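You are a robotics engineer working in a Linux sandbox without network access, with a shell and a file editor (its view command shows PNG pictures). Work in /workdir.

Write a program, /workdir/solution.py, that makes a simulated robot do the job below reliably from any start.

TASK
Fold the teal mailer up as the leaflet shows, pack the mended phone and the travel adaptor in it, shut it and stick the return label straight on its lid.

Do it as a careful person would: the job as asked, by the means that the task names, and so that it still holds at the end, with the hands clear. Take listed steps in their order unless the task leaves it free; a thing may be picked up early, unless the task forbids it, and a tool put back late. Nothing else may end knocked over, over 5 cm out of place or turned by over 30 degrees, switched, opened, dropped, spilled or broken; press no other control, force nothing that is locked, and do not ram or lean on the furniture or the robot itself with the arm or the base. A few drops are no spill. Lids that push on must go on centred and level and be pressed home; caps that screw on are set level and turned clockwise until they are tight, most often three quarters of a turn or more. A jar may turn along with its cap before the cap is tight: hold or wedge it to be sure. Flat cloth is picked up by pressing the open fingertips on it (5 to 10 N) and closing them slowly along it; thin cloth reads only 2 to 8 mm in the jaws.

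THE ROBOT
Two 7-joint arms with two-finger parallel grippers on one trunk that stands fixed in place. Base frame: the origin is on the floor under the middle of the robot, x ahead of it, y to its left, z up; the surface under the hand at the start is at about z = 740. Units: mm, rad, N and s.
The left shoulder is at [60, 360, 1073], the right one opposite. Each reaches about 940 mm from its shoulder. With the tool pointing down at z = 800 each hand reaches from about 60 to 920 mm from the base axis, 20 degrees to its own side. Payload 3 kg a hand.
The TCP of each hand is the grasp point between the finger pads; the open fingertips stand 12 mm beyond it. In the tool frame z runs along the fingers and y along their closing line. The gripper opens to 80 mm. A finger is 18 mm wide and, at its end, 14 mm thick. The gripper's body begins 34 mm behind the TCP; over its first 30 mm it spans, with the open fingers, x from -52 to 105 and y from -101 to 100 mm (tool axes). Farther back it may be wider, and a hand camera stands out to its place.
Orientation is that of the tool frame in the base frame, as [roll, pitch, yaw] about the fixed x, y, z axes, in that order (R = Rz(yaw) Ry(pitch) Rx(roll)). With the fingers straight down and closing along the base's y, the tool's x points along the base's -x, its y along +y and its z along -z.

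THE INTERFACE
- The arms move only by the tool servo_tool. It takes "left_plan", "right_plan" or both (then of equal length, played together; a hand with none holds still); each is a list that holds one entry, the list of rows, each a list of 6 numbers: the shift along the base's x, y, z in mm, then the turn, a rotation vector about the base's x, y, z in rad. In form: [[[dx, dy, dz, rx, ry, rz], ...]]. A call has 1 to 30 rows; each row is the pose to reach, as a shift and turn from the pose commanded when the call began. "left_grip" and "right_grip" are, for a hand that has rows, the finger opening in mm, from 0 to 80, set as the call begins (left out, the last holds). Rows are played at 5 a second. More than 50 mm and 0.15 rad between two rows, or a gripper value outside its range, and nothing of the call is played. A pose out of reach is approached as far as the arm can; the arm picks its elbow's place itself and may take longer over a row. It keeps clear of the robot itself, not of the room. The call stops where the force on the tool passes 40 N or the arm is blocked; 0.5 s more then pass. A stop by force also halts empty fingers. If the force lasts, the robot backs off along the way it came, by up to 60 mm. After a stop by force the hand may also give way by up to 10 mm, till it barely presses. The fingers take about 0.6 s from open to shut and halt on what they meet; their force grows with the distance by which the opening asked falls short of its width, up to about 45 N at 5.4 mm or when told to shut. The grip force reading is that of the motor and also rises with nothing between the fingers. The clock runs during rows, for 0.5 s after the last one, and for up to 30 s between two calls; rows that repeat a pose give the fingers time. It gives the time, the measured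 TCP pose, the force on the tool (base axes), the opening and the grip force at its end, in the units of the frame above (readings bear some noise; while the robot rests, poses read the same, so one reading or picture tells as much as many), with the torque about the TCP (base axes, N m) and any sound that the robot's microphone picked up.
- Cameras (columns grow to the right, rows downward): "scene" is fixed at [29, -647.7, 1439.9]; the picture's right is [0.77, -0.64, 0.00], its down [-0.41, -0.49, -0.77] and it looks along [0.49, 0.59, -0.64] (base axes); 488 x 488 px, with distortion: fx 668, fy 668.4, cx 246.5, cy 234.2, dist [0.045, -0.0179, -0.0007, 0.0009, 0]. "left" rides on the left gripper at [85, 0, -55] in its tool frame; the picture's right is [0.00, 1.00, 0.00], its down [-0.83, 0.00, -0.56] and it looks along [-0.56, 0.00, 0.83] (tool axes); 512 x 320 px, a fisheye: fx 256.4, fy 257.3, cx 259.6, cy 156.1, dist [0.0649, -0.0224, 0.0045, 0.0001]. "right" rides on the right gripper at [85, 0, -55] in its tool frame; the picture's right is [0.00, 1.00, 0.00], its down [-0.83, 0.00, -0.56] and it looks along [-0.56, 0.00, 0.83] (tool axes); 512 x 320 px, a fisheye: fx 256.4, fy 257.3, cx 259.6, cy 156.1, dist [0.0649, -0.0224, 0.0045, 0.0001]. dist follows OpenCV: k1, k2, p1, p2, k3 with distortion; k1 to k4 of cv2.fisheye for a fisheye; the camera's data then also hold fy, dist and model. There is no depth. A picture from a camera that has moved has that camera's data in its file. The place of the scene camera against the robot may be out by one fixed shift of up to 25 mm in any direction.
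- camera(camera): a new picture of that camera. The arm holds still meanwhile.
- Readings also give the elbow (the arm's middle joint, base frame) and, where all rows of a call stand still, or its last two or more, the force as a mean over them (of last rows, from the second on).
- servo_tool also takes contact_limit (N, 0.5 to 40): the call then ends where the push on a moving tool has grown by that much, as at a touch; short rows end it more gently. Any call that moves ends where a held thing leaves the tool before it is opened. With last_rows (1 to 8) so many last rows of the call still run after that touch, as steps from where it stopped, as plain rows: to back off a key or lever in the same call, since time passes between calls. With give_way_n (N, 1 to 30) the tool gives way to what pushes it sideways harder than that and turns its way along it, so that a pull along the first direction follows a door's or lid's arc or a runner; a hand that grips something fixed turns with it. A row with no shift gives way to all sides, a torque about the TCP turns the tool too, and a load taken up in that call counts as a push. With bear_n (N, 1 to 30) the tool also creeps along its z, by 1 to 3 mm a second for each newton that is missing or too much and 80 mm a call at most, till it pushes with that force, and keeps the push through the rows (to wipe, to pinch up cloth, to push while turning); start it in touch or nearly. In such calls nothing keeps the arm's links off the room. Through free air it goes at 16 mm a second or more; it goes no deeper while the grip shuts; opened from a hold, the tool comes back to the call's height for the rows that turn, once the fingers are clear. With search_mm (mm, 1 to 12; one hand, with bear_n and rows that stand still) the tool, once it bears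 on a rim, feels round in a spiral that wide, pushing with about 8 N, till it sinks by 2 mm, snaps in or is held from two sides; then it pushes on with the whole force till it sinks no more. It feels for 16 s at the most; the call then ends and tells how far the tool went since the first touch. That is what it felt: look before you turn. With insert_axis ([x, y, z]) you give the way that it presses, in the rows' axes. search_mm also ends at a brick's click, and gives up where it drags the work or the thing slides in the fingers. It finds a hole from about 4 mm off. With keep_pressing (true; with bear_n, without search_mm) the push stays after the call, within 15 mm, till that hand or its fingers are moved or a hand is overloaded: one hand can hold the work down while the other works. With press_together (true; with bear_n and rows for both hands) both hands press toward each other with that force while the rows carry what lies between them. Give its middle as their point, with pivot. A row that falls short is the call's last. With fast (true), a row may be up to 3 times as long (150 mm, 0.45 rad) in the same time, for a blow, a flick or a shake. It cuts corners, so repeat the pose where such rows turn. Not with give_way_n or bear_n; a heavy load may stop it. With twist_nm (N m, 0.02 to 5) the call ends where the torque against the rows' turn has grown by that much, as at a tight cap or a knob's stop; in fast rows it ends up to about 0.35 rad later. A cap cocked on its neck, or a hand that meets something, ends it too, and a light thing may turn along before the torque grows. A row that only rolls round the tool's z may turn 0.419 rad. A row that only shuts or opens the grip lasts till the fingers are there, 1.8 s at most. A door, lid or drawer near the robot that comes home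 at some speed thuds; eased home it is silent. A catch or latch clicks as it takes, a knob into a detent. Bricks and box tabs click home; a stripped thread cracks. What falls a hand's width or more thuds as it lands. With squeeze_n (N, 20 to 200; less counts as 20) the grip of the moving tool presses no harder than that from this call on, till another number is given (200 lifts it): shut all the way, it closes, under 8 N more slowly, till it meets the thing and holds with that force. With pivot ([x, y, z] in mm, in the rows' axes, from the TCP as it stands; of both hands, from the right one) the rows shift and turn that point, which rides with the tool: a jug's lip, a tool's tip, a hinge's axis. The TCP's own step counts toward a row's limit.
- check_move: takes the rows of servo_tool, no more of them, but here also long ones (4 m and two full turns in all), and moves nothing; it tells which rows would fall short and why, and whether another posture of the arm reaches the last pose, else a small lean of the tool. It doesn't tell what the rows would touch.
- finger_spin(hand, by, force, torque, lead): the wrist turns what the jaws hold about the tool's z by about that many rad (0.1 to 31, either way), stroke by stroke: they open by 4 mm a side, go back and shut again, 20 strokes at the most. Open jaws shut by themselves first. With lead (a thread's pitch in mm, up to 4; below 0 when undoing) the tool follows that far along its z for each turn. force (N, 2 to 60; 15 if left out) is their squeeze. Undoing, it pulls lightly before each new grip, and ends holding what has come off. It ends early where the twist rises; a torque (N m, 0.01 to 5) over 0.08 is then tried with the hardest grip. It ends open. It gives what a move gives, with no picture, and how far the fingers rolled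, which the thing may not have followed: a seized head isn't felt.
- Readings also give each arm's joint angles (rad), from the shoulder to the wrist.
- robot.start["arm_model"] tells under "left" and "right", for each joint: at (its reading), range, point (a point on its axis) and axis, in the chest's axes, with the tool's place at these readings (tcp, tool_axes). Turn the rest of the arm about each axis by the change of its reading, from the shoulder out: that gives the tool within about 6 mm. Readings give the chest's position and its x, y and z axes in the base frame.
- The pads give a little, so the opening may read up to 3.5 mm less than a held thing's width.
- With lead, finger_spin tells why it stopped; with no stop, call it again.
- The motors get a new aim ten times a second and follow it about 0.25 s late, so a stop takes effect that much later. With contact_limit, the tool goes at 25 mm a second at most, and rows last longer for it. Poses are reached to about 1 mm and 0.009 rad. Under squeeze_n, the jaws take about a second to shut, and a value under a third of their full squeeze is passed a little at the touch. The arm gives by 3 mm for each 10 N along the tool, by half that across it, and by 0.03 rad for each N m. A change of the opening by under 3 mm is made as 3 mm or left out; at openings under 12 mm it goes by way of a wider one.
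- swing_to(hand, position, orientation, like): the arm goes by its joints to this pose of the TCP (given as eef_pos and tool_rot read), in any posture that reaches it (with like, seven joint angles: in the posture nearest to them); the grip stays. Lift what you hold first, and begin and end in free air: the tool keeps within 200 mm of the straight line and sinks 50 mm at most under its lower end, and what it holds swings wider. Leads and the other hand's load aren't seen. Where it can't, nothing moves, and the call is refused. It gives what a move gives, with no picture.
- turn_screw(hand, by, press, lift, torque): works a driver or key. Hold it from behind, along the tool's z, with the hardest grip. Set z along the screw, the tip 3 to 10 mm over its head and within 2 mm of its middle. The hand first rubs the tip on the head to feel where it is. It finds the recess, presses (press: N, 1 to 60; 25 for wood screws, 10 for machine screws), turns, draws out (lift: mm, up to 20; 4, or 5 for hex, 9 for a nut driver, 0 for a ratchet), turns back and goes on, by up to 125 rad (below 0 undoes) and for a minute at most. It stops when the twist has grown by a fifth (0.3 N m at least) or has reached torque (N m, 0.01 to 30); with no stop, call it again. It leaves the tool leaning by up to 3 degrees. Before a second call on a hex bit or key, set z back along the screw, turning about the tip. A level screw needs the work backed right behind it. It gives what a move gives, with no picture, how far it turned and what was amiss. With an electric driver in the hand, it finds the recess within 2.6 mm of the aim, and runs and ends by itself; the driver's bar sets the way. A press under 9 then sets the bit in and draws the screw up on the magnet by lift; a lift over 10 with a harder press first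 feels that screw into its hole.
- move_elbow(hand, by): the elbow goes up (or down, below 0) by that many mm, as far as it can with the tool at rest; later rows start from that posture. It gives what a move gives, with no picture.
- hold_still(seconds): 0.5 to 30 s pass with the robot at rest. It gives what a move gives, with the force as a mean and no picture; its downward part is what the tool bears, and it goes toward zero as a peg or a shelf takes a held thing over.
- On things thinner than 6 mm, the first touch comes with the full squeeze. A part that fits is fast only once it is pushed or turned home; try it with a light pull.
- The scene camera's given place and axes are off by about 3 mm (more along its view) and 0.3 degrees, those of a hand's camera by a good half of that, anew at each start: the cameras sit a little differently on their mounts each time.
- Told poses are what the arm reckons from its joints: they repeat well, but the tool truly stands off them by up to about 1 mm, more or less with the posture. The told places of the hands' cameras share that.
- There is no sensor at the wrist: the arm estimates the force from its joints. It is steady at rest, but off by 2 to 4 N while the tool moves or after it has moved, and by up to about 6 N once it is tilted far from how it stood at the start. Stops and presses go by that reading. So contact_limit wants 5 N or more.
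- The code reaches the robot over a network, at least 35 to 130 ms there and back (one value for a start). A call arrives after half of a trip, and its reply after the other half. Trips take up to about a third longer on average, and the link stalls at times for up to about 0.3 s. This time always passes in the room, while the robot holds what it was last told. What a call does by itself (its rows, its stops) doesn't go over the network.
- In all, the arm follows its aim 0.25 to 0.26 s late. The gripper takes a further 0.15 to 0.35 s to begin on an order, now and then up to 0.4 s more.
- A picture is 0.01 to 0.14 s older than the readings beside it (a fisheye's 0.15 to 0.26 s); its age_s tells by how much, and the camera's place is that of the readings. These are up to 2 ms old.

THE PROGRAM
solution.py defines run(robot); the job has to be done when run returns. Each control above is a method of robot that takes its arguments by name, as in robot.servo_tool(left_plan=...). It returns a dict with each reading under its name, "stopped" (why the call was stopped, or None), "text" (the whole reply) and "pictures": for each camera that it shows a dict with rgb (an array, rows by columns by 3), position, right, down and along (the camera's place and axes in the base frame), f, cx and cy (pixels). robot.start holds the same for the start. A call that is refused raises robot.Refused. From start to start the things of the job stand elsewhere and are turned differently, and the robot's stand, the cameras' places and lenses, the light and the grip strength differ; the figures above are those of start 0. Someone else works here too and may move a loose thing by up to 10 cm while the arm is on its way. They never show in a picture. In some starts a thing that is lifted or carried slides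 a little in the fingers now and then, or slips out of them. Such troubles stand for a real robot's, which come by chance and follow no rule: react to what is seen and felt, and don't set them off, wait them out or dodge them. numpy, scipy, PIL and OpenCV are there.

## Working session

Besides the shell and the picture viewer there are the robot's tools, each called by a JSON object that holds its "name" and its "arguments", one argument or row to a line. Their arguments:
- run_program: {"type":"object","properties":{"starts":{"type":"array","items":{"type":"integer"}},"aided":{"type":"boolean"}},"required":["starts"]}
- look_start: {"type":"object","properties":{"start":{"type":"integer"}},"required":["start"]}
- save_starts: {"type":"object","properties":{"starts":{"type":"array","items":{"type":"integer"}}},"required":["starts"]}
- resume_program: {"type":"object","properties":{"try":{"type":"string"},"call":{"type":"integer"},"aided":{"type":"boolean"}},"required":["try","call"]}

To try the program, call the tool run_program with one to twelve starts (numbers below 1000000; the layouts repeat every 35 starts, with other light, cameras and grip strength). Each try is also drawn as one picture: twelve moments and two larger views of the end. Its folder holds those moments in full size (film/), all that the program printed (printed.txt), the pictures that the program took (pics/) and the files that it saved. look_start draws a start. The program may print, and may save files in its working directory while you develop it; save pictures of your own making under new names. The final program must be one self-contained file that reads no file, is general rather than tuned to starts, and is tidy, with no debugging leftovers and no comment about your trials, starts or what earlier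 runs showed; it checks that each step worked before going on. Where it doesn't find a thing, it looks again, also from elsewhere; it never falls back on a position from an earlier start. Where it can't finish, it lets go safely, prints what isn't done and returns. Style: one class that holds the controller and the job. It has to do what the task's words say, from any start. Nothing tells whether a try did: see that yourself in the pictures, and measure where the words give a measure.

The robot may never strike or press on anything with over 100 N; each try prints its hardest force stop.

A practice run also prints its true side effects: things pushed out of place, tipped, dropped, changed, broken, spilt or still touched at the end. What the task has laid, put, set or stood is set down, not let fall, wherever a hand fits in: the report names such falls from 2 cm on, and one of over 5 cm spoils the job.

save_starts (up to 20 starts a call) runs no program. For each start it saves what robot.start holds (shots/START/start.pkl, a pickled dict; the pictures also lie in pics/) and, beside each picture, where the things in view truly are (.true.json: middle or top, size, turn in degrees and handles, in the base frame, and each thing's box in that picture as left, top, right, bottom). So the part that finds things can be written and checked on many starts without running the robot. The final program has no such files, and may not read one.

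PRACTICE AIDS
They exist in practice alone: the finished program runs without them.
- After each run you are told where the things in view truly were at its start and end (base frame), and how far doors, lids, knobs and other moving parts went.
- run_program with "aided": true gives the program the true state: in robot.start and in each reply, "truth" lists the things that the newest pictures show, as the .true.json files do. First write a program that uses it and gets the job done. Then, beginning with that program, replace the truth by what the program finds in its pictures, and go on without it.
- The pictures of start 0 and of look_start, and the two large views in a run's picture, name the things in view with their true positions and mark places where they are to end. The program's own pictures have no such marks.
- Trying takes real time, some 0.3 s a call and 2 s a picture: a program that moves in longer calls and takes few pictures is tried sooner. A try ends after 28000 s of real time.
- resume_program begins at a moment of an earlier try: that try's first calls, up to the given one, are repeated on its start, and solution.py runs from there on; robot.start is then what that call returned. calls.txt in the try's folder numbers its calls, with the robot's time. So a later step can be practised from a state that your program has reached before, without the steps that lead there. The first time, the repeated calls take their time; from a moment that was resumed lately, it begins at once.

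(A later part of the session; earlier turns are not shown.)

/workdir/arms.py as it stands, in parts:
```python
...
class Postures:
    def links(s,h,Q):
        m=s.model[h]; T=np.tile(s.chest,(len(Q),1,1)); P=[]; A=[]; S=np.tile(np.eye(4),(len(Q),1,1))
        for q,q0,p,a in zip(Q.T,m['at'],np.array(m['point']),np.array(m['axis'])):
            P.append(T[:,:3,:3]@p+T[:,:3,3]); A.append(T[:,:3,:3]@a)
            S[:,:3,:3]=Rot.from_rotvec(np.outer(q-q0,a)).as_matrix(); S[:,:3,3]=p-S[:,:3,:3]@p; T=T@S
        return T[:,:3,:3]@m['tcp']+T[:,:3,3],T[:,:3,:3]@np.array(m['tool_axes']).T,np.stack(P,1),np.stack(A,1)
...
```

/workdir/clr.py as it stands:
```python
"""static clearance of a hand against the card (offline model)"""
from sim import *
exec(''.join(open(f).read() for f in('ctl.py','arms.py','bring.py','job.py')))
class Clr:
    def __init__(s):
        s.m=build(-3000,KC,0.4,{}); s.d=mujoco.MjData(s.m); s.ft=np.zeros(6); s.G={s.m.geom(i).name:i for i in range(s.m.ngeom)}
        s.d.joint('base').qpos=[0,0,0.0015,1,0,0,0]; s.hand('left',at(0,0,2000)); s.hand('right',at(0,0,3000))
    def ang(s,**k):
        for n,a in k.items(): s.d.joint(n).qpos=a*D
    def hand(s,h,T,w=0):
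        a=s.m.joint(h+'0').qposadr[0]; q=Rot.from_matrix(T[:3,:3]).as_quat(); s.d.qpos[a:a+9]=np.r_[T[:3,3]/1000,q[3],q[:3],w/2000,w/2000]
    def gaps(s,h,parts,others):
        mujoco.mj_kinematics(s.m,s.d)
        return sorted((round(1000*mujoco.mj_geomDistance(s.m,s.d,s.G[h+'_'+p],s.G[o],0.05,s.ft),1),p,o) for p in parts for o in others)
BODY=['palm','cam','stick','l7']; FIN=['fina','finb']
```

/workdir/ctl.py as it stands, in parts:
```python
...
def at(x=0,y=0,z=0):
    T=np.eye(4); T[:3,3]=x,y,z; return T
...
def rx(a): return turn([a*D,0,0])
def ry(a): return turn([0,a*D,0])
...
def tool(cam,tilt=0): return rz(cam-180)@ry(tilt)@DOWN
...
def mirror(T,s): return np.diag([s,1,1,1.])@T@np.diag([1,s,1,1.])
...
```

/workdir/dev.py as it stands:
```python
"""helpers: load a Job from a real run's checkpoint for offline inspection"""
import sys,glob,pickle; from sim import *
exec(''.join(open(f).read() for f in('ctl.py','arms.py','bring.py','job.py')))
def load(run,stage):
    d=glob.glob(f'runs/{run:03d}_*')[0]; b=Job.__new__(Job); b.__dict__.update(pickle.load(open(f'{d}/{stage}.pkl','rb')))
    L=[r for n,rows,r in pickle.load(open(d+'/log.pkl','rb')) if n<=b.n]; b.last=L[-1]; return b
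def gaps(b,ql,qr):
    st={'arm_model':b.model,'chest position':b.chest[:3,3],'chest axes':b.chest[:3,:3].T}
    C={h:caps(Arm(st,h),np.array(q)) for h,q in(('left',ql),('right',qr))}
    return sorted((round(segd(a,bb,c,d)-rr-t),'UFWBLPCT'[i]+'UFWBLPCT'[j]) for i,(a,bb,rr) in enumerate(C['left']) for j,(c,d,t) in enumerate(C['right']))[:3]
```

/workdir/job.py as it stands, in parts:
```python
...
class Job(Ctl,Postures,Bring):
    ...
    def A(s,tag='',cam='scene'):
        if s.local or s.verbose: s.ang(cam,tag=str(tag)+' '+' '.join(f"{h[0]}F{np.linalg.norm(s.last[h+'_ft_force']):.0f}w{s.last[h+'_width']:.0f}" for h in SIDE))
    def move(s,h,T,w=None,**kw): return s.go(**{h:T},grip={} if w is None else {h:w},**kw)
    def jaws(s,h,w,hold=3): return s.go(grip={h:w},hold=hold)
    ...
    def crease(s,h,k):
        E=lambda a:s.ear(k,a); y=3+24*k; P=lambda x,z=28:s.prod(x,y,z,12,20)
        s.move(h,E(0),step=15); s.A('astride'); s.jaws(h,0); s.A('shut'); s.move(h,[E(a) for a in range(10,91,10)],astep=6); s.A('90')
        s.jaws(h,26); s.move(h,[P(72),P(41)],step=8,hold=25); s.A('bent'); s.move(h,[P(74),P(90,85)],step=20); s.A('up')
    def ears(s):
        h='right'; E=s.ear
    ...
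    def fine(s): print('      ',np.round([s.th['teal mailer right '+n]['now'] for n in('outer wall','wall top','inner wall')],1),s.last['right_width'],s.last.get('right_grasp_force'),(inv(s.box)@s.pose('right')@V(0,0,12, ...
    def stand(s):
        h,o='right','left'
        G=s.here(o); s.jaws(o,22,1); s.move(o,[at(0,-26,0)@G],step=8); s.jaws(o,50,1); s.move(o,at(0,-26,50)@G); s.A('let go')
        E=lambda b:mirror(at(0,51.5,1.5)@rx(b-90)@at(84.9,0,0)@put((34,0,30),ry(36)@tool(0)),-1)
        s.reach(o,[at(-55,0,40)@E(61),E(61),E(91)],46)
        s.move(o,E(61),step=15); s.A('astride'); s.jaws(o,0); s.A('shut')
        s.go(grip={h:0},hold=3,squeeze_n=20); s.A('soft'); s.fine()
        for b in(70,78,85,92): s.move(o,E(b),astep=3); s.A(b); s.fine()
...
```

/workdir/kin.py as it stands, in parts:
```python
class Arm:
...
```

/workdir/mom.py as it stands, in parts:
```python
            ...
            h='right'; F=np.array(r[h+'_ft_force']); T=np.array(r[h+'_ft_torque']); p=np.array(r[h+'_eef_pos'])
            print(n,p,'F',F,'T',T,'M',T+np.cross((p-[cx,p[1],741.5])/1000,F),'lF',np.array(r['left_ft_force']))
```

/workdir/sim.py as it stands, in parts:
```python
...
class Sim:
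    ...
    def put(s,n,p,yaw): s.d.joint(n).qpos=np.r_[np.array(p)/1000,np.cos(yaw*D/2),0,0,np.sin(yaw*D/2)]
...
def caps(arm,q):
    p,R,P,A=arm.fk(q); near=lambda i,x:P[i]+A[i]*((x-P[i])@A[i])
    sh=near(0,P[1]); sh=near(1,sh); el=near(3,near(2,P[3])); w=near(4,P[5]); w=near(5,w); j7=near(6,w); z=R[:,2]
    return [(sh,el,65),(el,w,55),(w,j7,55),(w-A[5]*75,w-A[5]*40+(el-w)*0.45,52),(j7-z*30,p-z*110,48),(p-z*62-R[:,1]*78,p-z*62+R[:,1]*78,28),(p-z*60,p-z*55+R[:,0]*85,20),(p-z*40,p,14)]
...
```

{"name": "resume_program", "arguments": {
  "try": "052_start33",
  "call": 111,
  "aided": true
}}

```text
start 33: the program ran to its end; ended at 219 s after 32 calls; force stops 0; side effects: ret box left back ear is still touched; ret box right side is still touched; ret box right inner is still touched; ret box right roll is still touched; picture: runs/057_start33/film.png
truly, at the start (base frame, mm): teal mailer middle [545.0, 33.0, 741.0], turned -99.0 degrees; mended phone middle [655.0, 378.0, 748.0], turned 86.0 degrees; teal mailer inside top [549.0, 32.0, 743.0], turned -99.0 degrees; travel adaptor middle [496.0, 517.0, 751.0], turned 148.0 degrees; return label middle [546.0, -275.0, 815.0], turned -81.0 degrees; label feeder middle [596.0, -267.0, 777.0], turned -81.0 degrees; teal mailer right lid wing middle [692.0, -92.0, 741.0], turned to 0.0 degrees (shut 90.0, open 0.0); teal mailer right back ear middle [609.0, -86.0, 741.0], turned to 0.0 degrees (shut 90.0, open 0.0); teal mailer right wall top middle [521.0, -120.0, 741.0], turned to -0.0 degrees (shut 90.0, open 0.0); teal mailer right outer wall middle [526.0, -86.0, 741.0], turned to -0.0 degrees (shut 90.0, open 0.0); teal mailer right inner wall middle [516.0, -154.0, 741.0], turned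 to -0.0 degrees (shut 90.0, open 0.0); teal mailer lid middle [707.0, 7.0, 741.0], turned to -0.0 degrees (shut 90.0, open 0.0); teal mailer left inner wall middle [574.0, 219.0, 741.0], turned to -0.0 degrees (shut 90.0, open 0.0); teal mailer back wall middle [627.0, 20.0, 741.0], turned to -0.0 degrees (shut 90.0, open 0.0); teal mailer left wall top middle [569.0, 186.0, 741.0], turned to -0.0 degrees (shut 90.0, open 0.0); teal mailer tuck flap middle [784.0, -5.0, 741.0], turned to -0.0 degrees (shut 90.0, open 0.0)
truly, at the end (base frame, mm): teal mailer middle [528.0, 128.0, 745.0], turned -90.0 degrees; mended phone middle [655.0, 378.0, 748.0], turned 86.0 degrees; teal mailer inside top [532.0, 128.0, 746.0], turned -90.0 degrees; travel adaptor middle [496.0, 517.0, 751.0], turned 148.0 degrees; teal mailer right front ear middle [497.0, 44.0, 773.0], turned to 89.9 degrees (shut 90.0, open 0.0); teal mailer right inner wall middle [525.0, 46.0, 780.0], turned to 119.8 degrees (shut 90.0, open 0.0); teal mailer right outer wall middle [525.0, 40.0, 776.0], turned to 90.4 degrees (shut 90.0, open 0.0); teal mailer left back ear middle [582.0, 233.0, 780.0], turned to 29.0 degrees (shut 90.0, open 0.0); teal mailer right wall top middle [523.0, 44.0, 809.0], turned to 59.7 degrees (shut 90.0, open 0.0); teal mailer left outer wall middle [529.0, 248.0, 745.0], turned to 0.9 degrees (shut 90.0, open 0.0); teal mailer left wall top middle [529.0, 283.0, 746.0], turned to 0.0 degrees (shut 90.0, open 0.0); teal mailer right back ear middle [570.0, 43.0, 785.0], turned to 90.0 degrees (shut 90.0, open 0.0); teal mailer left inner wall middle [529.0, 317.0, 746.0], turned to -0.0 degrees (shut 90.0, open 0.0); teal mailer front wall middle [475.0, 129.0, 773.0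], turned to 90.8 degrees (shut 90.0, open 0.0); teal mailer left lid wing middle [621.0, 227.0, 853.0], turned to 8.9 degrees (shut 90.0, open 0.0); teal mailer left front ear middle [476.0, 236.0, 772.0], turned to 1.0 degrees (shut 90.0, open 0.0)
truly, parts that move: teal mailer right lid wing turns from 90 (shut) to 0 (open) degrees: 0 at the start, 0 to 1 on the way, 1 at the end; teal mailer right back ear turns from 90 (shut) to 0 (open) degrees: 0 at the start, 0 to 138.9 on the way, 90 at the end; teal mailer right wall top turns from 90 (shut) to 0 (open) degrees: -0 at the start, -0.1 to 60.2 on the way, 59.7 at the end; teal mailer right outer wall turns from 90 (shut) to 0 (open) degrees: -0 at the start, -0 to 90.5 on the way, 90.4 at the end; teal mailer right inner wall turns from 90 (shut) to 0 (open) degrees: -0 at the start, -0.1 to 122.1 on the way, 119.8 at the end; teal mailer lid turns from 90 (shut) to 0 (open) degrees: -0 at the start, -0.1 to 0.4 on the way, -0.1 at the end; teal mailer left inner wall turns from 90 (shut) to 0 (open) degrees: -0 at the start, -0 to -0 on the way, -0 at the end; teal mailer back wall turns from 90 (shut) to 0 (open) degrees: -0 at the start, -0 to 62.1 on the way, 60.7 at the end
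== stand 111 187
[116] let go lF2w50 rF1w9 B=61 F=91 rbe=90 rfe=90 rI=121 rO=90 rT=58 | base [-1.  1.  2.] yaw -90.0 t0
    left margin 0.40 out 330 [-1.0, 0.66, 1.02, 1.91, 0.1, 1.31, -1.41]
[121] astride lF4w46 rF4w9 F=91 lW=3 rbe=90 rfe=90 rI=121 rO=90 rT=59 | base [2. 7. 4.] yaw -93.0 t1
[123] shut lF8w2 rF8w9 F=91 lbe=3 lW=-5 rbe=90 rfe=90 rI=120 rO=90 rT=59 | base [1. 5. 5.] yaw -92.0 t2
[125] soft lF8w2 rF7w9 F=91 lbe=3 lW=-5 rbe=90 rfe=90 rI=120 rO=90 rT=60 | base [2. 5. 5.] yaw -92.0 t2
       [ 90.4  59.5 120.1] 9.1 21.7 [ 87.5 -14.   31.7] 
[127] 70 lF11w3 rF12w9 F=91 lbe=5 rbe=90 rfe=90 rI=120 rO=90 rT=59 | base [2. 5. 7.] yaw -91.0 t4
       [ 90.4  59.3 120.2] 8.9 21.3 [ 87.3 -14.8  33.4] 
[129] 78 lF11w6 rF13w9 F=91 lbe=13 lW=19 rbe=90 rfe=90 rI=120 rO=90 rT=59 | base [2. 7. 7.] yaw -91.0 t6
       [ 90.4  59.3 120.2] 8.9 21.7 [ 87.1 -14.3  34.2] 
[131] 85 lF11w8 rF11w9 F=91 lbe=18 lW=28 rbe=90 rfe=90 rI=120 rO=90 rT=59 | base [2. 7. 7.] yaw -90.0 t6
       [ 90.4  59.3 120.2] 8.9 21.2 [ 87.1 -13.8  34.5] 
[133] 92 lF10w11 rF9w9 F=91 lbe=25 lW=9 rbe=90 rfe=90 rI=120 rO=90 rT=59 | base [2. 7. 7.] yaw -90.0 t6
       [ 90.4  59.3 120.2] 8.9 21.4 [ 87.1 -13.1  34.2] 
== test 133 211
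[135] down lF9w11 rF15w9 F=91 lbe=26 lW=9 rbe=90 rfe=90 rI=120 rO=90 rT=59 | base [2. 7. 7.] yaw -90.0 t6
       [ 90.4  59.4 120.1] 8.9 21.0 [ 87.1 -12.9  34.1] 
[137] down lF7w11 rF24w9 F=91 lbe=26 lW=9 rbe=90 rfe=90 rI=120 rO=90 rT=60 | base [2. 7. 6.] yaw -90.0 t5
       [ 90.4  59.8 119.8] 8.9 20.8 [ 86.9 -12.4  33.8] 
[139] down lF6w11 rF29w9 F=91 lbe=28 lW=9 rbe=90 rfe=90 rI=120 rO=90 rT=60 | base [2. 8. 5.] yaw -90.0 t4
       [ 90.4  60.1 119.5] 8.9 21.4 [ 86.8 -11.5  32.4] 
[141] down lF4w11 rF32w9 F=91 lbe=29 lW=9 rbe=90 rfe=90 rI=119 rO=90 rT=60 | base [2. 8. 5.] yaw -90.0 t4
       [ 90.4  60.2 119.3] 9.1 21.7 [ 86.5 -10.7  28.5] 
[143] down lF4w11 rF34w9 F=91 lbe=29 lW=9 rbe=90 rfe=90 rI=120 rO=90 rT=60 | base [2. 8. 5.] yaw -90.0 t4
       [ 90.4  59.7 119.8] 8.9 21.5 [ 86.3 -10.5  26.7]
```

```bash
cd /workdir && ls runs/057_start33/film runs/057_start33/pics | head -40; cat mont.py
```

```text
runs/057_start33/film:
00_100s.png
01_112s.png
02_154s.png
03_178s.png
04_194s.png
05_204s.png
06_206s.png
07_209s.png
08_212s.png
09_214s.png
10_217s.png
11_219s.png

runs/057_start33/pics:
138_scene.json
138_scene.png
143_scene.json
143_scene.png
148_scene.json
148_scene.png
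150_scene.json
150_scene.png
152_scene.json
152_scene.png
154_scene.json
154_scene.png
156_scene.json
156_scene.png
158_scene.json
158_scene.png
160_scene.json
160_scene.png
162_scene.json
162_scene.png
164_scene.json
164_scene.png
166_scene.json
166_scene.png
168_scene.json
import sys
from PIL import Image, ImageDraw
def mont(files,out,cols=3,scale=1.0,labels=None):
    ims=[Image.open(f).convert('RGB') if isinstance(f,str) else Image.fromarray(f) for f in files]
    ims=[i.resize((int(i.width*scale),int(i.height*scale)),Image.LANCZOS) for i in ims]
    w=max(i.width for i in ims);h=max(i.height for i in ims)
    rows=(len(ims)+cols-1)//cols
    M=Image.new('RGB',(w*cols,h*rows))
    for k,i in enumerate(ims):
        M.paste(i,((k%cols)*w,(k//cols)*h))
        ImageDraw.Draw(M).text(((k%cols)*w+3,(k//cols)*h+3),labels[k] if labels else (files[k][-30:] if isinstance(files[k],str) else str(k)),fill=(255,255,0))
    M.save(out)
if __name__=='__main__':
    mont(sys.argv[4:],sys.argv[1],int(sys.argv[2]),float(sys.argv[3]))
```

View /workdir/runs/057_start33/film.png

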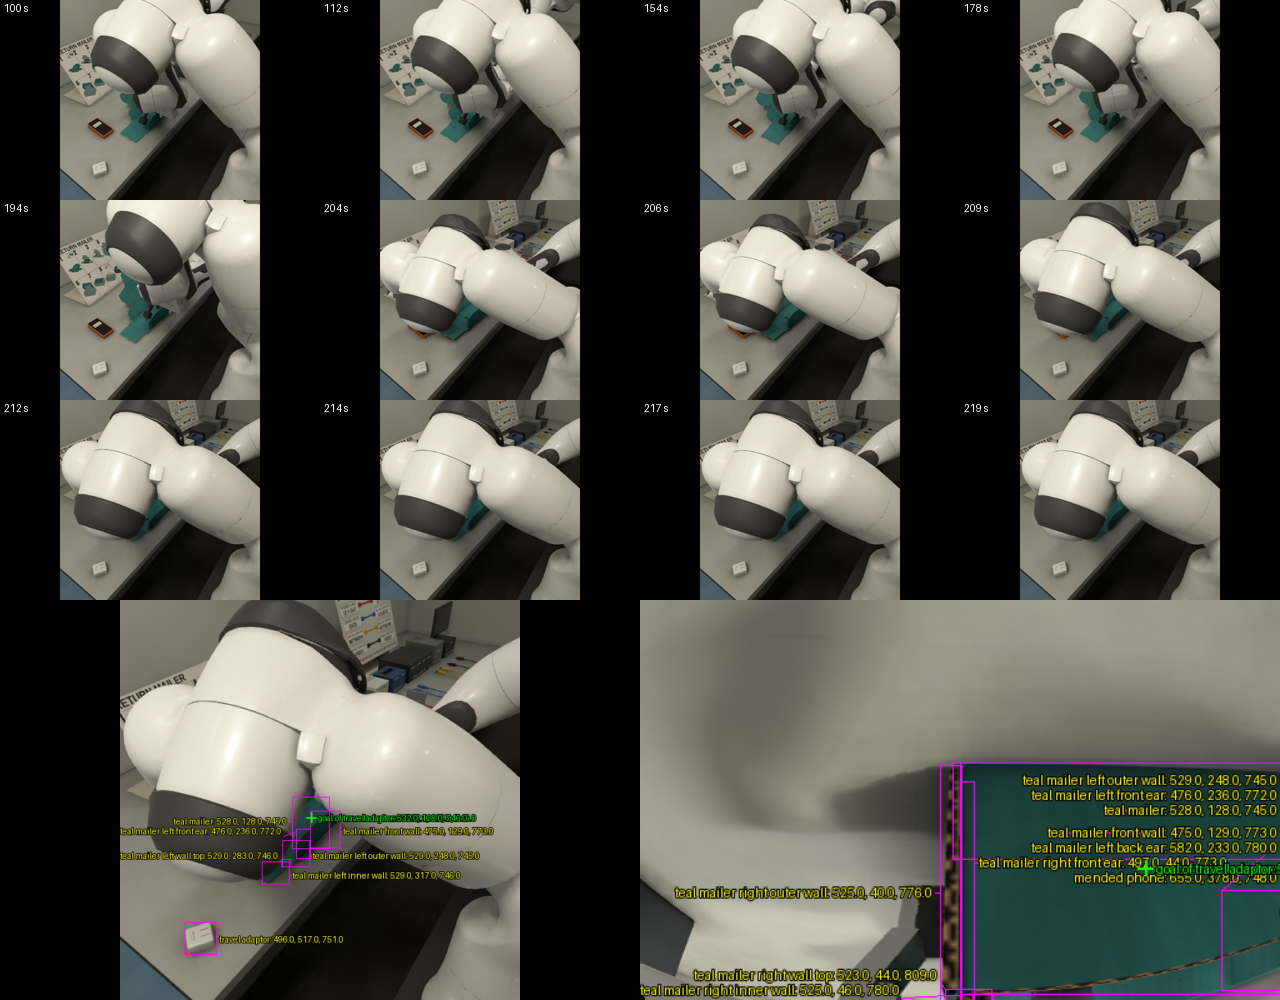

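```bash
cd /workdir && for r in 054 055; do echo "--- $r"; tail -42 runs/${r}_start33/printed.txt | cut -c1-190; done; ls runs/055_start33/pics | grep png | tr '\n' ' '
```

```text
--- 054
== rear 38 56
    left margin 0.35 out 330 [-1.3, 0.64, 1.69, 2.57, -0.71, 0.64, -0.62]
[42] round lF2w66 rF1w30 F=63 | base [3. 1. 2.] yaw -90.0 tilt 0
[44] held lF6w3 rF0w30 F=88 | base [ 3. -1.  2.] yaw -90.0 tilt 0
[46] carried lF7w3 rF1w30 F=84 | base [2. 0. 2.] yaw -90.0 tilt 0
    right margin 0.40 out 323 [-0.17, 0.75, 0.85, 1.63, -0.16, 0.97, -0.92]
[51] pinned lF2w3 rF20w0 F=84 | base [2. 0. 2.] yaw -90.0 tilt 0
[53] swung lF6w3 rF15w0 B=106 F=9 | base [ 2. 71. 51.] yaw -90.0 tilt 106
    right margin 0.40 out 330 [-0.61, -0.07, 0.8, 2.38, 0.07, 0.81, 0.14]
[59] alone lF6w3 rF2w0 B=105 F=9 | base [ 3. 71. 51.] yaw -90.0 tilt 106
[61] pressed lF6w3 rF1w0 B=137 F=2 lO=-2 L=2 | base [  3. 117.  38.] yaw -90.0 tilt 139
[64] eased lF2w3 rF1w0 B=80 F=28 | base [ 3. 27. 53.] yaw -90.0 tilt 80
[66] down lF8w3 rF0w0 B=68 F=91 | base [3. 1. 2.] yaw -90.0 tilt 0
== ears 66 106
    right margin 0.35 out 295 [-0.81, 0.65, 1.35, 2.48, -1.28, 0.18, 0.36]
[71] front ear lF10w3 rF6w0 B=68 F=91 rfe=145 | base [2. 1. 2.] yaw -90.0 tilt 0
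[73] behind lF8w3 rF2w0 B=77 F=91 rW=2 | base [3. 1. 2.] yaw -90.0 tilt 0
[75] back ear lF6w3 rF3w0 B=62 F=92 rbe=136 rfe=80 rW=61 | base [2. 1. 2.] yaw -90.0 tilt 0
[77] ears lF8w3 rF1w0 F=91 rbe=75 rfe=80 rW=61 | base [3. 1. 2.] yaw -90.0 tilt 0
== roll 77 129
    right margin 0.40 out 46 [-0.97, -0.69, 2.02, 2.53, 1.64, -0.04, -0.4]
[84] level lF8w3 rF3w0 B=61 F=89 rfe=80 rI=6 rO=25 rT=8 | base [1. 6. 3.] yaw -88.0 tilt 1
[86] raised lF11w3 rF3w0 F=91 rbe=90 rfe=90 rI=9 rW=61 rO=90 rT=12 | base [1. 3. 2.] yaw -89.0 tilt 0
[88] over lF8w3 rF5w0 B=61 F=91 rbe=88 rfe=89 rI=12 rW=61 rO=87 rT=65 | base [1. 4. 1.] yaw -89.0 tilt 0
[90] 66 lF8w3 rF8w0 B=61 F=91 rbe=87 rfe=89 rI=13 rW=61 rO=86 rT=82 | base [1. 4. 1.] yaw -89.0 tilt 0
[92] flat lF8w3 rF16w0 B=62 F=91 rbe=88 rfe=89 rI=14 rW=61 rO=86 rT=83 | base [1. 4. 1.] yaw -89.0 tilt 0
[94] open lF8w3 rF5w42 B=62 F=91 rbe=90 rfe=89 rI=17 rW=61 rO=86 rT=82 | base [1. 3. 1.] yaw -89.0 tilt 0
   # 95 ['stopped in row 5 (right hand): the force on the tool passed its limit at 48 N (the readings are from after the stop); the commanded pose is now the measured one']
HALT stopped in row 5 (right hand): the force on the tool passed its limit at 48 N (the readings are from after the stop); the commanded pose is now the measured one olution.py", line 239, i
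[95]  l p [-63.3 -48.4  48.5] e [-1.3  1.5  2. ] F [-1.4  0.7 -1.1] w 2.9 r p [71.6  1.1 77.3] e [0. 0. 0.] F [-0.7 -0.8  5.6] w 42.4
[96]  B=62 F=91 rbe=88 rfe=89 rI=17 rW=61 rO=86 rT=82 | base [0. 4. 2.] yaw -89.0 tilt 0
--- 055
== test 11 16
[12] sense | base [0. 2. 2.] yaw -89.0 tilt 0
   # 21 ['right hand out of reach, approached as far as the arm can: row 7 (row 7: the arm is stretched; short by 8.0 mm and 0.0 rad)']
HALT None olution.py", line 247, in test
[21]  l p [-148.8   67.3  132.2] e [-0.  -0.1 -0.3] F [ 0.8 -0.3  0.2] w 0.0 r p [100.1 182.4  40.6] e [0. 0. 0.] F [-1.9 -2.  -1. ] w 79.6
[22]  | base [0. 0. 2.] yaw -89.0 tilt 0
015_scene.png 018_right.png 022_right.png 025_right.png 029_right.png 031_scene.png 
```

```bash
cd /workdir && for k in F B rO lO rT lT rI lI rfe rbe L K rW; do echo -n "$k: "; grep -oHE "\b$k=-?[0-9]+" runs/*/printed.txt | sed -E 's/runs\/([0-9]+)_[^:]*:[A-Za-z]+=/\1 /' | sort -k2,2nr | head -6 | awk '{printf "%s(%s) ",$2,$1}'; echo; done; grep -HE "F=1(3|4|5)[0-9]" runs/*/printed.txt | cut -c1-200 | head -20
```

```text
F: 141(020) 129(030) 125(020) 124(042) 120(016) 115(040) 
B: 139(046) 138(047) 137(054) 137(056) 136(046) 129(046) 
rO: 90(049) 90(049) 90(049) 90(049) 90(049) 90(049) 
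lO: 5(042) 4(040) 3(051) 3(051) 2(041) 2(051) 
rT: 134(048) 94(048) 92(048) 89(048) 86(048) 85(048) 
lT: 2(051) 
rI: 122(052) 122(052) 121(050) 121(050) 121(052) 121(052) 
lI: 
rfe: 168(053) 145(048) 145(051) 145(052) 145(054) 134(053) 
rbe: 139(048) 139(052) 136(054) 96(048) 91(049) 90(049) 
L: 105(045) 42(045) 40(045) 40(045) 39(042) 39(045) 
K: 110(042) 110(043) 110(044) 110(045) 109(043) 106(042) 
rW: 61(054) 61(054) 61(054) 61(054) 61(054) 61(054) 
runs/020_start22/printed.txt:[12]  F=141 lfe=-8 rfe=-8 | base (array([-1.1,  4.3,  1. ]), -78.0, 0)
```

```bash
cd /workdir && cut -c1-220 runs/020_start22/printed.txt | tail -22; echo; cut -c1-200 runs/046_start33/printed.txt | tail -22; echo; cut -c1-200 runs/048_start33/printed.txt | tail -32
```

```text
[7] 120 right p [ 25.2 -39.8  45.1] err [  0.2  -2.  -10.7] F [-0.9 -1.1  3.7] T [-0.14, -0.13, 0.06] w 0.0
[8]  F=125 | base (array([0., 0., 2.]), -78.0, 0)
[10] back F=67 | base (array([0., 0., 2.]), -78.0, 0)
[11] 140 right p [ 25.5 -27.7  38.3] err [ 0.5 -3.  -7.2] F [ 2.4 -7.2 12.5] T [-0.06, 0.09, 0.02] w 0.0
[12]  F=141 lfe=-8 rfe=-8 | base (array([-1.1,  4.3,  1. ]), -78.0, 0)
[14] back F=76 lfe=-1 rfe=-1 | base (array([-1.1,  4.3,  2. ]), -78.0, 0)
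   # 15 ['stopped in row 22 (right hand): the force on the tool passed its limit at 43 N (the readings are from after the stop); the commanded pose is now the measured one']
Traceback (most recent call last):
  File "solution.py", line 139, in run
    b.path(right=[P(x) for x in np.arange(a0,a+1,5)],hold=2); b.st('right',a); b.ang('right')
    ~~~~~~^^^^^^^^^^^^^^^^^^^^^^^^^^^^^^^^^^^^^^^^^^^^^^^^^^
  File "solution.py", line 58, in path
    if 'contact_limit' not in kw: raise RuntimeError('stopped')
                                  ^^^^^^^^^^^^^^^^^^^^^^^^^^^^^
RuntimeError: stopped

== rear 38 56
    left margin 0.39 out 330 [-1.22, 0.57, 1.68, 2.53, -0.68, 0.66, -0.59]
[42] round lF2w66 rF1w30 F=63 | base [3. 1. 2.] yaw -90.0 tilt 0
[44] held lF8w3 rF0w30 F=88 | base [3. 0. 2.] yaw -90.0 tilt 0
[46] carried lF6w3 rF1w30 F=83 | base [2. 2. 2.] yaw -90.0 tilt 0
    right margin 0.40 out 330 [-0.25, 0.7, 0.92, 1.8, -0.35, 0.72, -0.83]
[51] pinned lF6w3 rF20w0 F=84 | base [3. 1. 2.] yaw -90.0 tilt 1
[53] (32, 68, 3) lF10w3 rF15w0 B=11 F=80 L=11 | base [ 2.  8. 33.] yaw -90.0 tilt 22
[55] (70, 36, 4) lF8w3 rF16w0 B=67 F=41 | base [ 2. 36. 49.] yaw -90.0 tilt 67
[57] (108, 5, 4) lF10w3 rF15w0 B=106 F=9 | base [ 2. 70. 51.] yaw -90.0 tilt 106
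    right margin 0.40 out 330 [-0.63, -0.07, 0.82, 2.38, 0.07, 0.81, 0.14]
[63] alone lF9w3 rF0w0 B=106 F=9 | base [ 4. 71. 51.] yaw -90.0 tilt 106
[65] (118, 1, 14) lF4w3 rF1w0 B=119 | base [ 3. 85. 47.] yaw -90.0 tilt 119
[67] (128, 0, 22) lF5w3 rF1w0 B=129 | base [  2. 101.  42.] yaw -90.0 tilt 129
[69] (136, 0, 27) lF6w3 rF0w0 B=136 L=2 | base [  2. 112.  38.] yaw -90.0 tilt 137
[71] (143, 0, 31) lF11w3 rF1w0 B=139 lbe=-2 lO=-2 L=8 | base [  2. 118.  39.] yaw -90.0 tilt 147
[73] eased lF2w3 rF1w0 B=79 F=29 | base [ 2. 29. 53.] yaw -90.0 tilt 79
[75] down lF9w3 rF2w0 B=65 F=92 | base [3. 0. 1.] yaw -90.0 tilt 0

== ears 73 100
    right margin 0.36 out 295 [-0.81, 0.65, 1.35, 2.48, -1.28, 0.18, 0.36]
[78] front ear lF10w3 rF6w0 B=62 F=91 rfe=145 | base [1. 2. 1.] yaw -90.0 tilt 0
[80] behind lF15w4 rF5w0 F=92 rbe=33 rfe=74 | base [-7.  8.  1.] yaw -84.0 tilt 0
[82] back ear lF11w3 rF3w0 B=62 F=91 rbe=139 rfe=74 | base [1. 2. 2.] yaw -89.0 tilt 0
[84] ears lF9w3 rF1w0 F=91 rbe=72 rfe=74 | base [1. 2. 2.] yaw -90.0 tilt 0
== roll 84 118
    right margin 0.40 out 46 [2.2, 0.74, -1.15, 2.54, 1.64, 0.0, -0.38]
[89] tilted lF1w3 rF3w0 B=59 F=57 rfe=74 | base [ 2.  7. 32.] yaw -90.0 tilt 35
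[91] under lF1w3 rF2w0 F=57 rbe=72 rfe=74 rO=6 | base [ 2.  7. 32.] yaw -90.0 tilt 35
[93] level lF11w3 rF4w0 B=59 F=88 rfe=74 rI=9 rO=21 rT=11 | base [1. 7. 3.] yaw -88.0 tilt 1
[95] upright lF13w3 rF11w0 B=59 F=90 rbe=96 rfe=116 rI=7 rO=19 rT=134 | base [-4.  7.  1.] yaw -87.0 tilt 0
[97] raised lF11w3 rF3w0 F=91 rbe=72 rfe=74 rI=2 rO=7 rT=70 | base [1. 3. 1.] yaw -89.0 tilt 0
[100] open lF11w3 rF1w64 F=91 rbe=72 rfe=74 rI=2 rO=6 rT=68 | base [1. 3. 1.] yaw -90.0 tilt 0
[102] over lF11w3 rF2w64 B=60 F=91 rbe=72 rfe=74 rI=2 rO=2 rT=73 | base [1. 2. 1.] yaw -90.0 tilt 0
[104] backed lF8w3 rF27w64 B=60 F=91 rbe=72 rfe=74 rI=4 rT=85 | base [1. 2. 2.] yaw -90.0 tilt 0
[106] down lF11w3 rF2w52 B=60 F=91 rbe=72 rfe=77 rI=4 rT=94 | base [1. 2. 1.] yaw -90.0 tilt 0
== pinch 106 148
[108] 40 lF11w3 rF2w40 B=60 F=91 rbe=72 rfe=83 rI=4 rT=92 | base [1. 2. 1.] yaw -90.0 tilt 0
[110] 30 lF11w3 rF2w30 B=60 F=91 rbe=72 rfe=84 rI=4 rT=89 | base [1. 2. 1.] yaw -90.0 tilt 0
[112] 22 lF10w3 rF1w22 B=60 F=91 rbe=72 rfe=85 rI=4 rT=86 | base [1. 2. 1.] yaw -90.0 tilt 0
[114] 16 lF11w3 rF3w16 B=60 F=91 rbe=72 rfe=84 rI=4 rT=84 | base [1. 2. 1.] yaw -90.0 tilt 0
[116] 0 lF11w3 rF2w3 B=60 F=91 rbe=72 rfe=90 rI=4 rT=82 | base [1. 2. 1.] yaw -90.0 tilt 0
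```

```bash
cd /workdir && cat > t8.py <<'E'
from clr import *
c=Clr(); c.ang(F=91,B=61)
E=lambda b,lean=36,e=34,z=30:mirror(at(0,51.5,1.5)@rx(b-90)@at(84.9,0,0)@put((e,0,z),ry(lean)@tool(0)),-1)
for t in (0,.3,.6,1):
    c.hand('left',at(-55*t,0,40*t)@E(61),46); print(t,c.gaps('left',BODY+FIN,['lW','L','B','lO','lT','lI','lfe','F'])[:4])
import pickle
L=pickle.load(open('runs/057_start33/log.pkl','rb'))
for n,rows,r in L[:9]: print(n,{h:len(v) for h,v in rows.items()},r['left_eef_pos'],r['left_tool_rot'],r['left_ft_force'],r['left_width'])
E
python3 t8.py; python3 mont.py v/a.png 3 0.8 runs/057_start33/pics/1{38,43,48}_scene.png
```

```text
0 [(0.0, 'palm', 'lW'), (16.6, 'cam', 'lI'), (19.0, 'l7', 'lW'), (32.0, 'finb', 'lO')]
0.3 [(23.6, 'palm', 'lW'), (31.2, 'cam', 'lI'), (37.8, 'fina', 'lO'), (37.8, 'fina', 'lW')]
0.6 [(37.5, 'palm', 'lW'), (42.8, 'fina', 'lW'), (46.1, 'fina', 'lO'), (48.7, 'fina', 'lI')]
1 [(50.0, 'cam', 'B'), (50.0, 'cam', 'F'), (50.0, 'cam', 'L'), (50.0, 'cam', 'lI')]
112 {'left': 2} [471.0, 193.7, 788.5] [-3.11, 0.26, 1.587] [0.2, -0.4, 1.5] 21.9
113 {'left': 4} [446.0, 191.2, 786.9] [-3.11, 0.26, 1.587] [7.3, -2.3, -1.1] 22.8
114 {'left': 2} [446.5, 191.5, 786.4] [-3.112, 0.262, 1.587] [0.4, 0.8, 0.5] 49.8
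115 {'left': 4} [444.6, 192.3, 836.1] [-3.107, 0.255, 1.58] [-0.5, 1.4, 1.3] 49.6
117 {'left': 5} [444.1, 191.8, 949.9] [-3.103, 0.258, 1.582] [-0.5, 0.6, -0.3] 49.6
118 {'left': 0} [590.9, 310.4, 950.0] [-2.543, 0.543, 1.908] [1.3, 0.7, 0.6] 49.6
119 {'left': 5} [591.0, 311.9, 816.4] [-2.534, 0.536, 1.911] [1.8, 0.4, -0.9] 45.6
120 {'left': 7} [591.2, 258.3, 775.7] [-2.531, 0.544, 1.923] [0.0, 4.2, 1.3] 45.6
122 {'left': 4} [591.9, 260.0, 775.7] [-2.545, 0.537, 1.92] [4.9, 6.3, 0.7] 2.5
```

```bash
cd /workdir && python3 - <<'E'
s=open('job.py').read()
s=s.replace("""s.move(h,[P(74),P(90,85)],step=20); s.A('up')""","""
        if k<0: s.move(h,[P(74),P(90,85)],step=20); s.A('up'); return
        G=lambda b,x=85,z=32:mirror(at(0,51.5,1.5)@rx(b-90)@put((x,-30,z),rx(14)@tool(270)),s.side)
        s.move(h,[P(72),G(68)],step=15); s.A('back'); s.jaws(h,0); s.A('shut'); s.move(h,[G(b) for b in range(72,93,4)],astep=4); s.A('raised')
        s.jaws(h,26); s.A('free'); s.move(h,G(92,88,85),step=20); s.A('up')""").replace("s.A('bent'); \n","s.A('bent')\n")
s=s[:s.index("    def stand(s):")]+"STAGES=['setup','front','rear','ears','ears2','roll','latch']\n"
open('job.py','w').write(s)
E
python3 off.py 3 6 2>&1 | cut -c1-250
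```

```text
== ears
    right margin 0.40 out 65 [2.4, 0.86, -1.75, 2.53, 1.05, 1.1, 1.5]
[57] astride lF10w3 rF0w30 B=68 F=90 lfe=2 lI=2 lW=9 lT=2 rfe=2 rI=2 rW=4 rT=2 | base [0.6 0.  1.5] yaw -90.2 t0 | lF:10 | l:j4 0.45 r:j4 0.50 gap 25BC
[59] shut lF9w3 rF0w2 B=68 F=90 lfe=2 lI=2 lW=9 lT=2 rI=2 rW=4 rT=2 | base [0.6 0.2 1.5] yaw -90.2 t0 | >pada~rfe:45 >padb~rfe:45 lF:10 | l:j4 0.45 r:j4 0.56 gap 43BF
[61] 90 lF8w3 rF4w2 B=71 F=90 lfe=2 lI=2 lW=9 lT=2 rfe=90 rI=2 rW=4 rT=2 | base [1.2 0.6 1.5] yaw -90.0 t0 | >pada~rfe:48 >padb~rfe:48 lF:13 lH:9 rF:15 rH:15 | l:j4 0.45 r:j4 0.57 gap 7BF
[65] bent lF9w3 rF7w26 B=71 F=90 lfe=2 lI=2 lW=9 lT=2 rfe=144 rI=2 rW=5 rT=2 | base [-0.7  0.5  1.5] yaw -90.2 t0 | >finb~rfe:8 >pada~rfe:24 >padb~rfe:28 >palm~rfe:5 lF:13 lH:8 rF:12 rH:11 | l:j4 0.45 r:j4 0.63 gap 7BF
[67] up lF7w3 rF0w26 B=71 F=90 lfe=2 lI=2 lW=9 lT=2 rfe=83 rI=2 rW=5 rT=2 | base [ 0.9 -0.1  1.5] yaw -90.4 t0 | >finb~rfe:4 >padb~rfe:3 lF:11 | l:j4 0.45 r:j4 0.53 gap 20BF
== ears2
[70] astride lF8w3 rF0w46 B=72 F=90 lfe=2 lI=2 lW=9 lT=2 rfe=83 rI=2 rW=5 rT=2 | base [ 1.3 -0.1  1.5] yaw -90.4 t0 |  | l:j4 0.45 r:j4 0.39 gap 55BF
[72] shut lF8w3 rF7w2 B=88 F=90 lfe=2 lI=2 lW=6 lT=2 rfe=83 rI=2 rW=5 rT=2 | base [2.  0.5 1.5] yaw -90.6 t0 | >pada~rbe:50 >padb~rbe:50 lF:16 lH:13 rF:20 rH:19 | l:j4 0.45 r:j4 0.74 gap 110BF
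[74] 90 lF7w3 rF11w2 B=88 F=90 lfe=2 lI=2 lW=7 lO=2 lT=2 rbe=89 rfe=83 rI=2 rW=5 rT=2 | base [ 0.9 -1.7  1.5] yaw -91.3 t0 | <palm~lW:1 >pada~rbe:53 >padb~rbe:51 lF:13 lH:11 rF:21 rH:19 | l:j4 0.45 r:j5 0.39 gap -25BF
[78] bent lF7w3 rF6w26 B=81 F=90 lfe=2 lI=2 lW=6 lO=2 lT=2 L=-3 rbe=138 rfe=83 rI=2 rW=5 rT=2 | base [-4.   1.8  1.5] yaw -88.5 t0 | <palm~lW:1 >finb~rbe:4 >pada~rbe:24 >padb~rbe:29 lF:12 lH:10 rF:13 rH:12 | l:j4 0.45 r:j5 0.39 gap -34BF
[80] back lF6w3 rF0w26 B=73 F=90 lfe=2 lI=2 lW=6 lO=2 lT=2 L=-2 rbe=79 rfe=83 rI=2 rW=5 rT=2 | base [-2.7  1.6  1.5] yaw -89.2 t0 | >finb~rbe:3 >padb~rbe:4 | l:j4 0.45 r:j6 0.57 gap 1BW
[82] shut lF8w3 rF5w2 B=71 F=90 lfe=2 lI=2 lW=6 lO=2 lT=2 L=-2 rbe=90 rfe=83 rI=2 rW=5 rT=2 | base [-0.5  1.6  1.5] yaw -90.2 t0 | >pada~rbe:50 >padb~rbe:48 lF:16 lH:13 rF:18 rH:18 | l:j4 0.45 r:j4 0.85 gap 39PP
[84] raised lF8w3 rF8w2 B=92 F=89 lfe=2 lI=2 lT=2 L=-5 rbe=90 rfe=83 rI=2 rW=4 | base [-0.1  1.5  1.7] yaw -90.6 t0 | <palm~L:6 <palm~lW:5 >pada~rbe:50 >padb~rbe:48 lF:16 lH:14 rF:18 rH:18 | l:j4 0.45 r:j4 0.59 gap 33BL
[86] free lF8w3 rF0w26 B=76 F=89 lfe=2 lI=2 lT=2 L=-2 rbe=79 rfe=83 rI=2 rW=4 | base [0.1 1.1 1.6] yaw -90.6 t0 | <palm~L:5 <palm~lW:2 >pada~rbe:27 >padb~rbe:27 lF:8 | l:j4 0.45 r:j4 0.59 gap 33BL
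[88] up lF8w3 rF0w26 B=76 F=90 lfe=2 lI=2 lO=2 lT=2 L=-2 rbe=79 rfe=83 rI=2 rW=4 | base [0.2 1.1 1.6] yaw -90.6 t0 | lF:8 | l:j4 0.45 r:j4 0.54 gap 30BW
== roll
    right margin 0.03 out 245 [-1.38, 1.16, 1.69, 3.01, -2.13, 1.3, 1.86]
[95] level lF9w3 rF4w-0 B=69 F=89 lfe=2 lI=2 lT=2 rbe=79 rfe=83 rI=4 rW=4 rO=27 rT=5 | base [-1.8  6.   3. ] yaw -87.4 t1 | <finb~F:2 >fina~rI:5 lF:12 | l:j4 0.41 r:j7 0.02 gap 35BW
[97] raised lF10w3 rF3w-0 B=69 F=89 lfe=2 lI=2 lO=2 lT=2 rbe=88 rfe=89 rI=8 rW=4 rO=86 rT=9 | base [-2.2  3.7  1.5] yaw -88.7 t0 | <finb~F:1 >fina~rI:7 lF:11 | l:j4 0.45 r:j7 0.08 gap 35BW
[99] over lF10w3 rF10w-0 B=69 F=89 lfe=2 lI=2 lO=2 lT=2 rbe=89 rfe=89 rI=12 rW=4 rO=89 rT=56 | base [-1.9  3.5  1.5] yaw -88.7 t0 | >fina~rI:11 lF:10 rF:12 | l:j4 0.45 r:j2 0.26 gap 28LP
[101] 66 lF10w3 rF10w-0 B=69 F=89 lfe=2 lI=2 lO=2 lT=2 rbe=88 rfe=89 rI=14 rW=4 rO=86 rT=76 | base [-1.8  3.6  1.5] yaw -88.7 t0 | >fina~rI:10 lF:10 rF:11 | l:j4 0.45 r:j2 0.25 gap 28LP
== latch
[103] open lF10w3 rF7w56 B=69 F=89 lfe=2 lI=2 lO=2 lT=2 rbe=97 rfe=89 rI=18 rW=4 rO=90 rT=75 | base [-1.8  3.5  1.5] yaw -88.8 t0 | >fina~rI:13 >finb~rI:2 >finb~rT:4 lF:10 rF:14 | l:j4 0.45 r:j2 0.25 gap 29LP
[105] down lF10w3 rF7w56 B=68 F=89 lfe=2 lI=2 lO=2 lT=2 rbe=89 rfe=89 rI=64 rW=4 rO=88 rT=73 | base [-1.7  3.4  1.5] yaw -88.8 t0 | >fina~rI:7 >pada~rI:8 lF:10 rF:11 | l:j4 0.45 r:j2 0.22 gap 25PP
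[107] 36 lF7w3 rF8w36 B=69 F=89 lfe=2 lI=2 lO=2 lT=2 rbe=88 rfe=89 rI=76 rW=4 rO=88 rT=71 | base [1.6 2.4 1.5] yaw -89.5 t0 | >pada~rI:8 >padb~rO:4 lF:13 rF:9 rH:9 | l:j4 0.45 r:j2 0.22 gap 27PP
       [87.7 71.2 75.5] 36.5 None [ 75.6 -10.6  28.4] 
[109] 22 lF5w3 rF6w23 B=69 F=90 lfe=2 lI=2 lO=2 lT=2 rbe=89 rfe=89 rI=92 rW=4 rO=88 rT=69 | base [0.9 2.2 1.6] yaw -89.5 t0 | >pada~rI:10 >padb~rO:11 lF:8 rF:9 rH:9 | l:j4 0.45 r:j2 0.22 gap 32PP
       [88.5 69.3 91.7] 23.0 None [ 80.4 -10.5  28.2] 
[111] 11 lF5w3 rF2w11 B=68 F=89 lfe=2 lI=2 lT=2 rbe=90 rfe=89 rI=110 rW=4 rO=90 rT=67 | base [0.2 2.3 1.5] yaw -89.5 t0 | >pada~rI:18 >padb~rO:18 | l:j4 0.45 r:j2 0.23 gap 36PP
       [ 89.6  67.4 109.6] 11.4 None [ 84.6 -10.5  28. ] 
[113] 22 lF6w3 rF4w11 B=68 F=89 lfe=2 lI=2 lT=2 rbe=90 rfe=89 rI=111 rW=4 rO=90 rT=67 | base [0.3 2.4 1.5] yaw -89.5 t0 | >pada~rI:5 >padb~rO:4 | l:j4 0.45 r:j2 0.22 gap 37PP
       [ 89.7  66.5 110.7] 11.4 None [ 84.7 -10.   23.3] 
[115] 18 lF6w3 rF15w11 B=68 F=89 lfe=2 lI=2 lT=2 L=-2 rbe=90 rfe=89 rI=111 rW=4 rO=90 rT=67 | base [0.3 2.4 1.5] yaw -89.5 t0 | >pada~rI:5 >padb~rO:5 >palm~rT:10 rF:15 | l:j4 0.45 r:j2 0.22 gap 38PP
       [ 89.7  66.5 110.6] 11.4 None [ 84.6 -10.   22.6] 
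[117] 14 lF7w3 rF28w11 B=68 F=89 lfe=2 lI=2 lT=2 L=-2 rbe=90 rfe=89 rI=110 rW=4 rO=90 rT=67 | base [0.1 2.5 1.5] yaw -89.5 t0 | >pada~rI:6 >padb~rO:1 >palm~rT:23 rF:28 | l:j4 0.45 r:j2 0.22 gap 38PP
       [ 89.8  66.8 110.4] 11.3 None [84.5 -9.9 22.5] 
[119] open lF7w3 rF27w30 B=68 F=89 lfe=2 lI=2 lT=2 L=-2 rbe=89 rfe=89 rI=97 rW=4 rO=89 rT=70 | base [-0.1  2.6  1.5] yaw -89.5 t0 | >pada~rI:6 >palm~rT:31 rF:28 | l:j4 0.45 r:j2 0.22 gap 38PP
       [89.  69.5 96.6] 30.2 None [85.  -9.8 22.2] 
[121] up lF6w3 rF1w30 B=68 F=90 lfe=2 lI=2 lT=2 rbe=79 rfe=87 rI=62 rW=4 rO=55 rT=42 | base [0.6 0.7 1.5] yaw -90.2 t0 | >fina~rI:2 >fina~rItab:1 >pada~rI:7 >padb~rO:5 >padb~rT:3 >palm~rT:19 lF:11 lH:8 rF:19 rH:9 | l:j4 0.45 r:j2 0.24 gap 37PP
       [54.7 41.5 62.3] 30.0 None [ 85.  -10.   84.2] 
```

```bash
cd /workdir && cat kin.py && python3 - <<'E'
from dev import *
b=load(56,'ears')
for h in('left','right'):
    q=np.array([b.last[h+'_joint angles']]); p,R,P,A=b.links(h,q); print(h,q,p,b.last[h+'_elbow']); print(P[0]); print(np.round(A[0],2).tolist())
    st={'arm_model':b.model,'chest position':b.chest[:3,3],'chest axes':b.chest[:3,:3].T}
    print([np.round(c[0]).tolist() for c in caps(Arm(st,h),q[0])]); print(b.model[h]['range'])
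E
```

```text
class Arm:
    def __init__(s,start,h):
        m=start['arm_model'][h]; s.h=h; c=np.array(start['chest position']); A=np.array(start['chest axes']).T
        s.q0=np.array(m['at']); s.lo,s.hi=np.array(m['range']).T
        s.pt=np.array(m['point'])@A.T+c; ax=np.array(m['axis'])@A.T; s.ax=ax/np.linalg.norm(ax,axis=1)[:,None]
        s.tcp=A@np.array(m['tcp'])+c; s.R0=Rot.from_matrix(A@np.array(m['tool_axes']).T).as_matrix()
        s.K=[np.array([[0,-a[2],a[1]],[a[2],0,-a[0]],[-a[1],a[0],0]]) for a in s.ax]; s.K2=[k@k for k in s.K]
    def fk(s,q):
        R=np.eye(3); t=np.zeros(3); P=np.empty((7,3)); A=np.empty((7,3)); d=q-s.q0; sn=np.sin(d); cs=1-np.cos(d)
        for i in range(7):
            P[i]=R@s.pt[i]+t; A[i]=R@s.ax[i]
            R=R@(np.eye(3)+sn[i]*s.K[i]+cs[i]*s.K2[i]); t=P[i]-R@s.pt[i]
        return R@s.tcp+t,R@s.R0,P,A
    def ik(s,p,R,q,n=60,bias=0.0,ref=None):
        q=np.array(q,float); mid=(s.lo+s.hi)/2 if ref is None else ref; span=(s.hi-s.lo)/2
        for i in range(n):
            p1,R1,P,A=s.fk(q); E=R@R1.T
            w=np.array([E[2,1]-E[1,2],E[0,2]-E[2,0],E[1,0]-E[0,1]])/2; sn=np.linalg.norm(w); an=np.arctan2(sn,(np.trace(E)-1)/2)
            e=np.r_[(p-p1)/400,w*an/max(sn,1e-9)]; er=np.linalg.norm(e)
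            if er<1e-3 and (bias==0 or i>=n-10): break
            J=np.vstack([np.cross(A,p1-P).T/400,A.T]); Ji=J.T@np.linalg.inv(J@J.T+2e-3*np.eye(6))
            dq=Ji@e
            if bias and i<n-10:
                u=(q-mid)/span; dq+=(np.eye(7)-Ji@J)@(-bias*(0.3*u+u**5))
            q=np.clip(q+dq*min(1,0.4/np.abs(dq).max()),s.lo+0.02,s.hi-0.02)
        return q,er
    def margin(s,q): return np.minimum(q-s.lo,s.hi-q).min()
    def sols(s,p,R,n=24,seed=0):
        rng=np.random.default_rng(seed); out=[]
        for k in range(n):
            q=s.q0+rng.normal(0,1,7)*np.array([.6,.4,.6,.3,1.2,.6,1.8])
            q,er=s.ik(p,R,np.clip(q,s.lo,s.hi),n=70,bias=0.5)
            if er<2e-3 and all(np.abs(q-o).max()>0.5 for o in out): out.append(q)
        return sorted(out,key=lambda q:-s.margin(q))
left [[-0.8  0.9  1.   2.5 -1.5  0.4 -0.1]] [[405.9  93.3 789. ]] [303.8, 510.0, 1229.1]
[[  60.2  360.  1072.9]
 [  60.2  360.  1072.9]
 [ 236.1  541.5 1262.6]
 [ 304.6  510.  1229. ]
 [ 399.   247.7  952.4]
 [ 399.   247.7  952.4]
 [ 407.1  128.3  882.7]]
[[0.0, 0.0, -1.0], [-0.72, 0.7, 0.0], [-0.56, -0.57, -0.6], [-0.0, 0.72, -0.69], [-0.03, 0.69, 0.72], [0.99, 0.1, -0.05], [0.01, 0.35, 0.94]]
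[[60.0, 360.0, 1073.0], [305.0, 510.0, 1229.0], [399.0, 248.0, 952.0], [324.0, 240.0, 956.0], [409.0, 176.0, 1011.0], [329.0, 115.0, 848.0], [407.0, 114.0, 845.0], [406.0, 107.0, 826.0]]
[[-2.86234, 2.86234], [-1.72788, 1.72788], [-2.86234, 2.86234], [0.10472, 3.03687], [-2.86234, 2.86234], [-0.57596, 3.12414], [-3.64774, 2.07694]]
right [[-0.6 -0.1  0.8  2.4  0.1  0.8  0.1]] [[ 540.5 -285.3  979.9]] [120.8, -332.0, 1393.0]
[[  60.  -360.  1072.9]
 [  60.  -360.  1072.9]
 [  39.8 -344.8 1387.9]
 [ 121.2 -332.1 1392.5]
 [ 453.9 -293.3 1187.3]
 [ 453.9 -293.3 1187.3]
 [ 541.  -285.  1079.9]]
[[0.0, 0.0, 1.0], [0.6, 0.8, 0.0], [-0.06, 0.05, 1.0], [-0.15, 0.99, -0.06], [0.72, 0.07, -0.69], [-0.1, 1.0, -0.0], [-0.0, -0.0, -1.0]]
[[60.0, -360.0, 1073.0], [121.0, -332.0, 1392.0], [454.0, -293.0, 1187.0], [461.0, -368.0, 1188.0], [542.0, -285.0, 1217.0], [541.0, -363.0, 1042.0], [541.0, -285.0, 1040.0], [541.0, -285.0, 1020.0]]
[[-2.86234, 2.86234], [-1.72788, 1.72788], [-2.86234, 2.86234], [0.10472, 3.03687], [-2.86234, 2.86234], [-0.57596, 3.12414], [-3.64774, 2.07694]]
```

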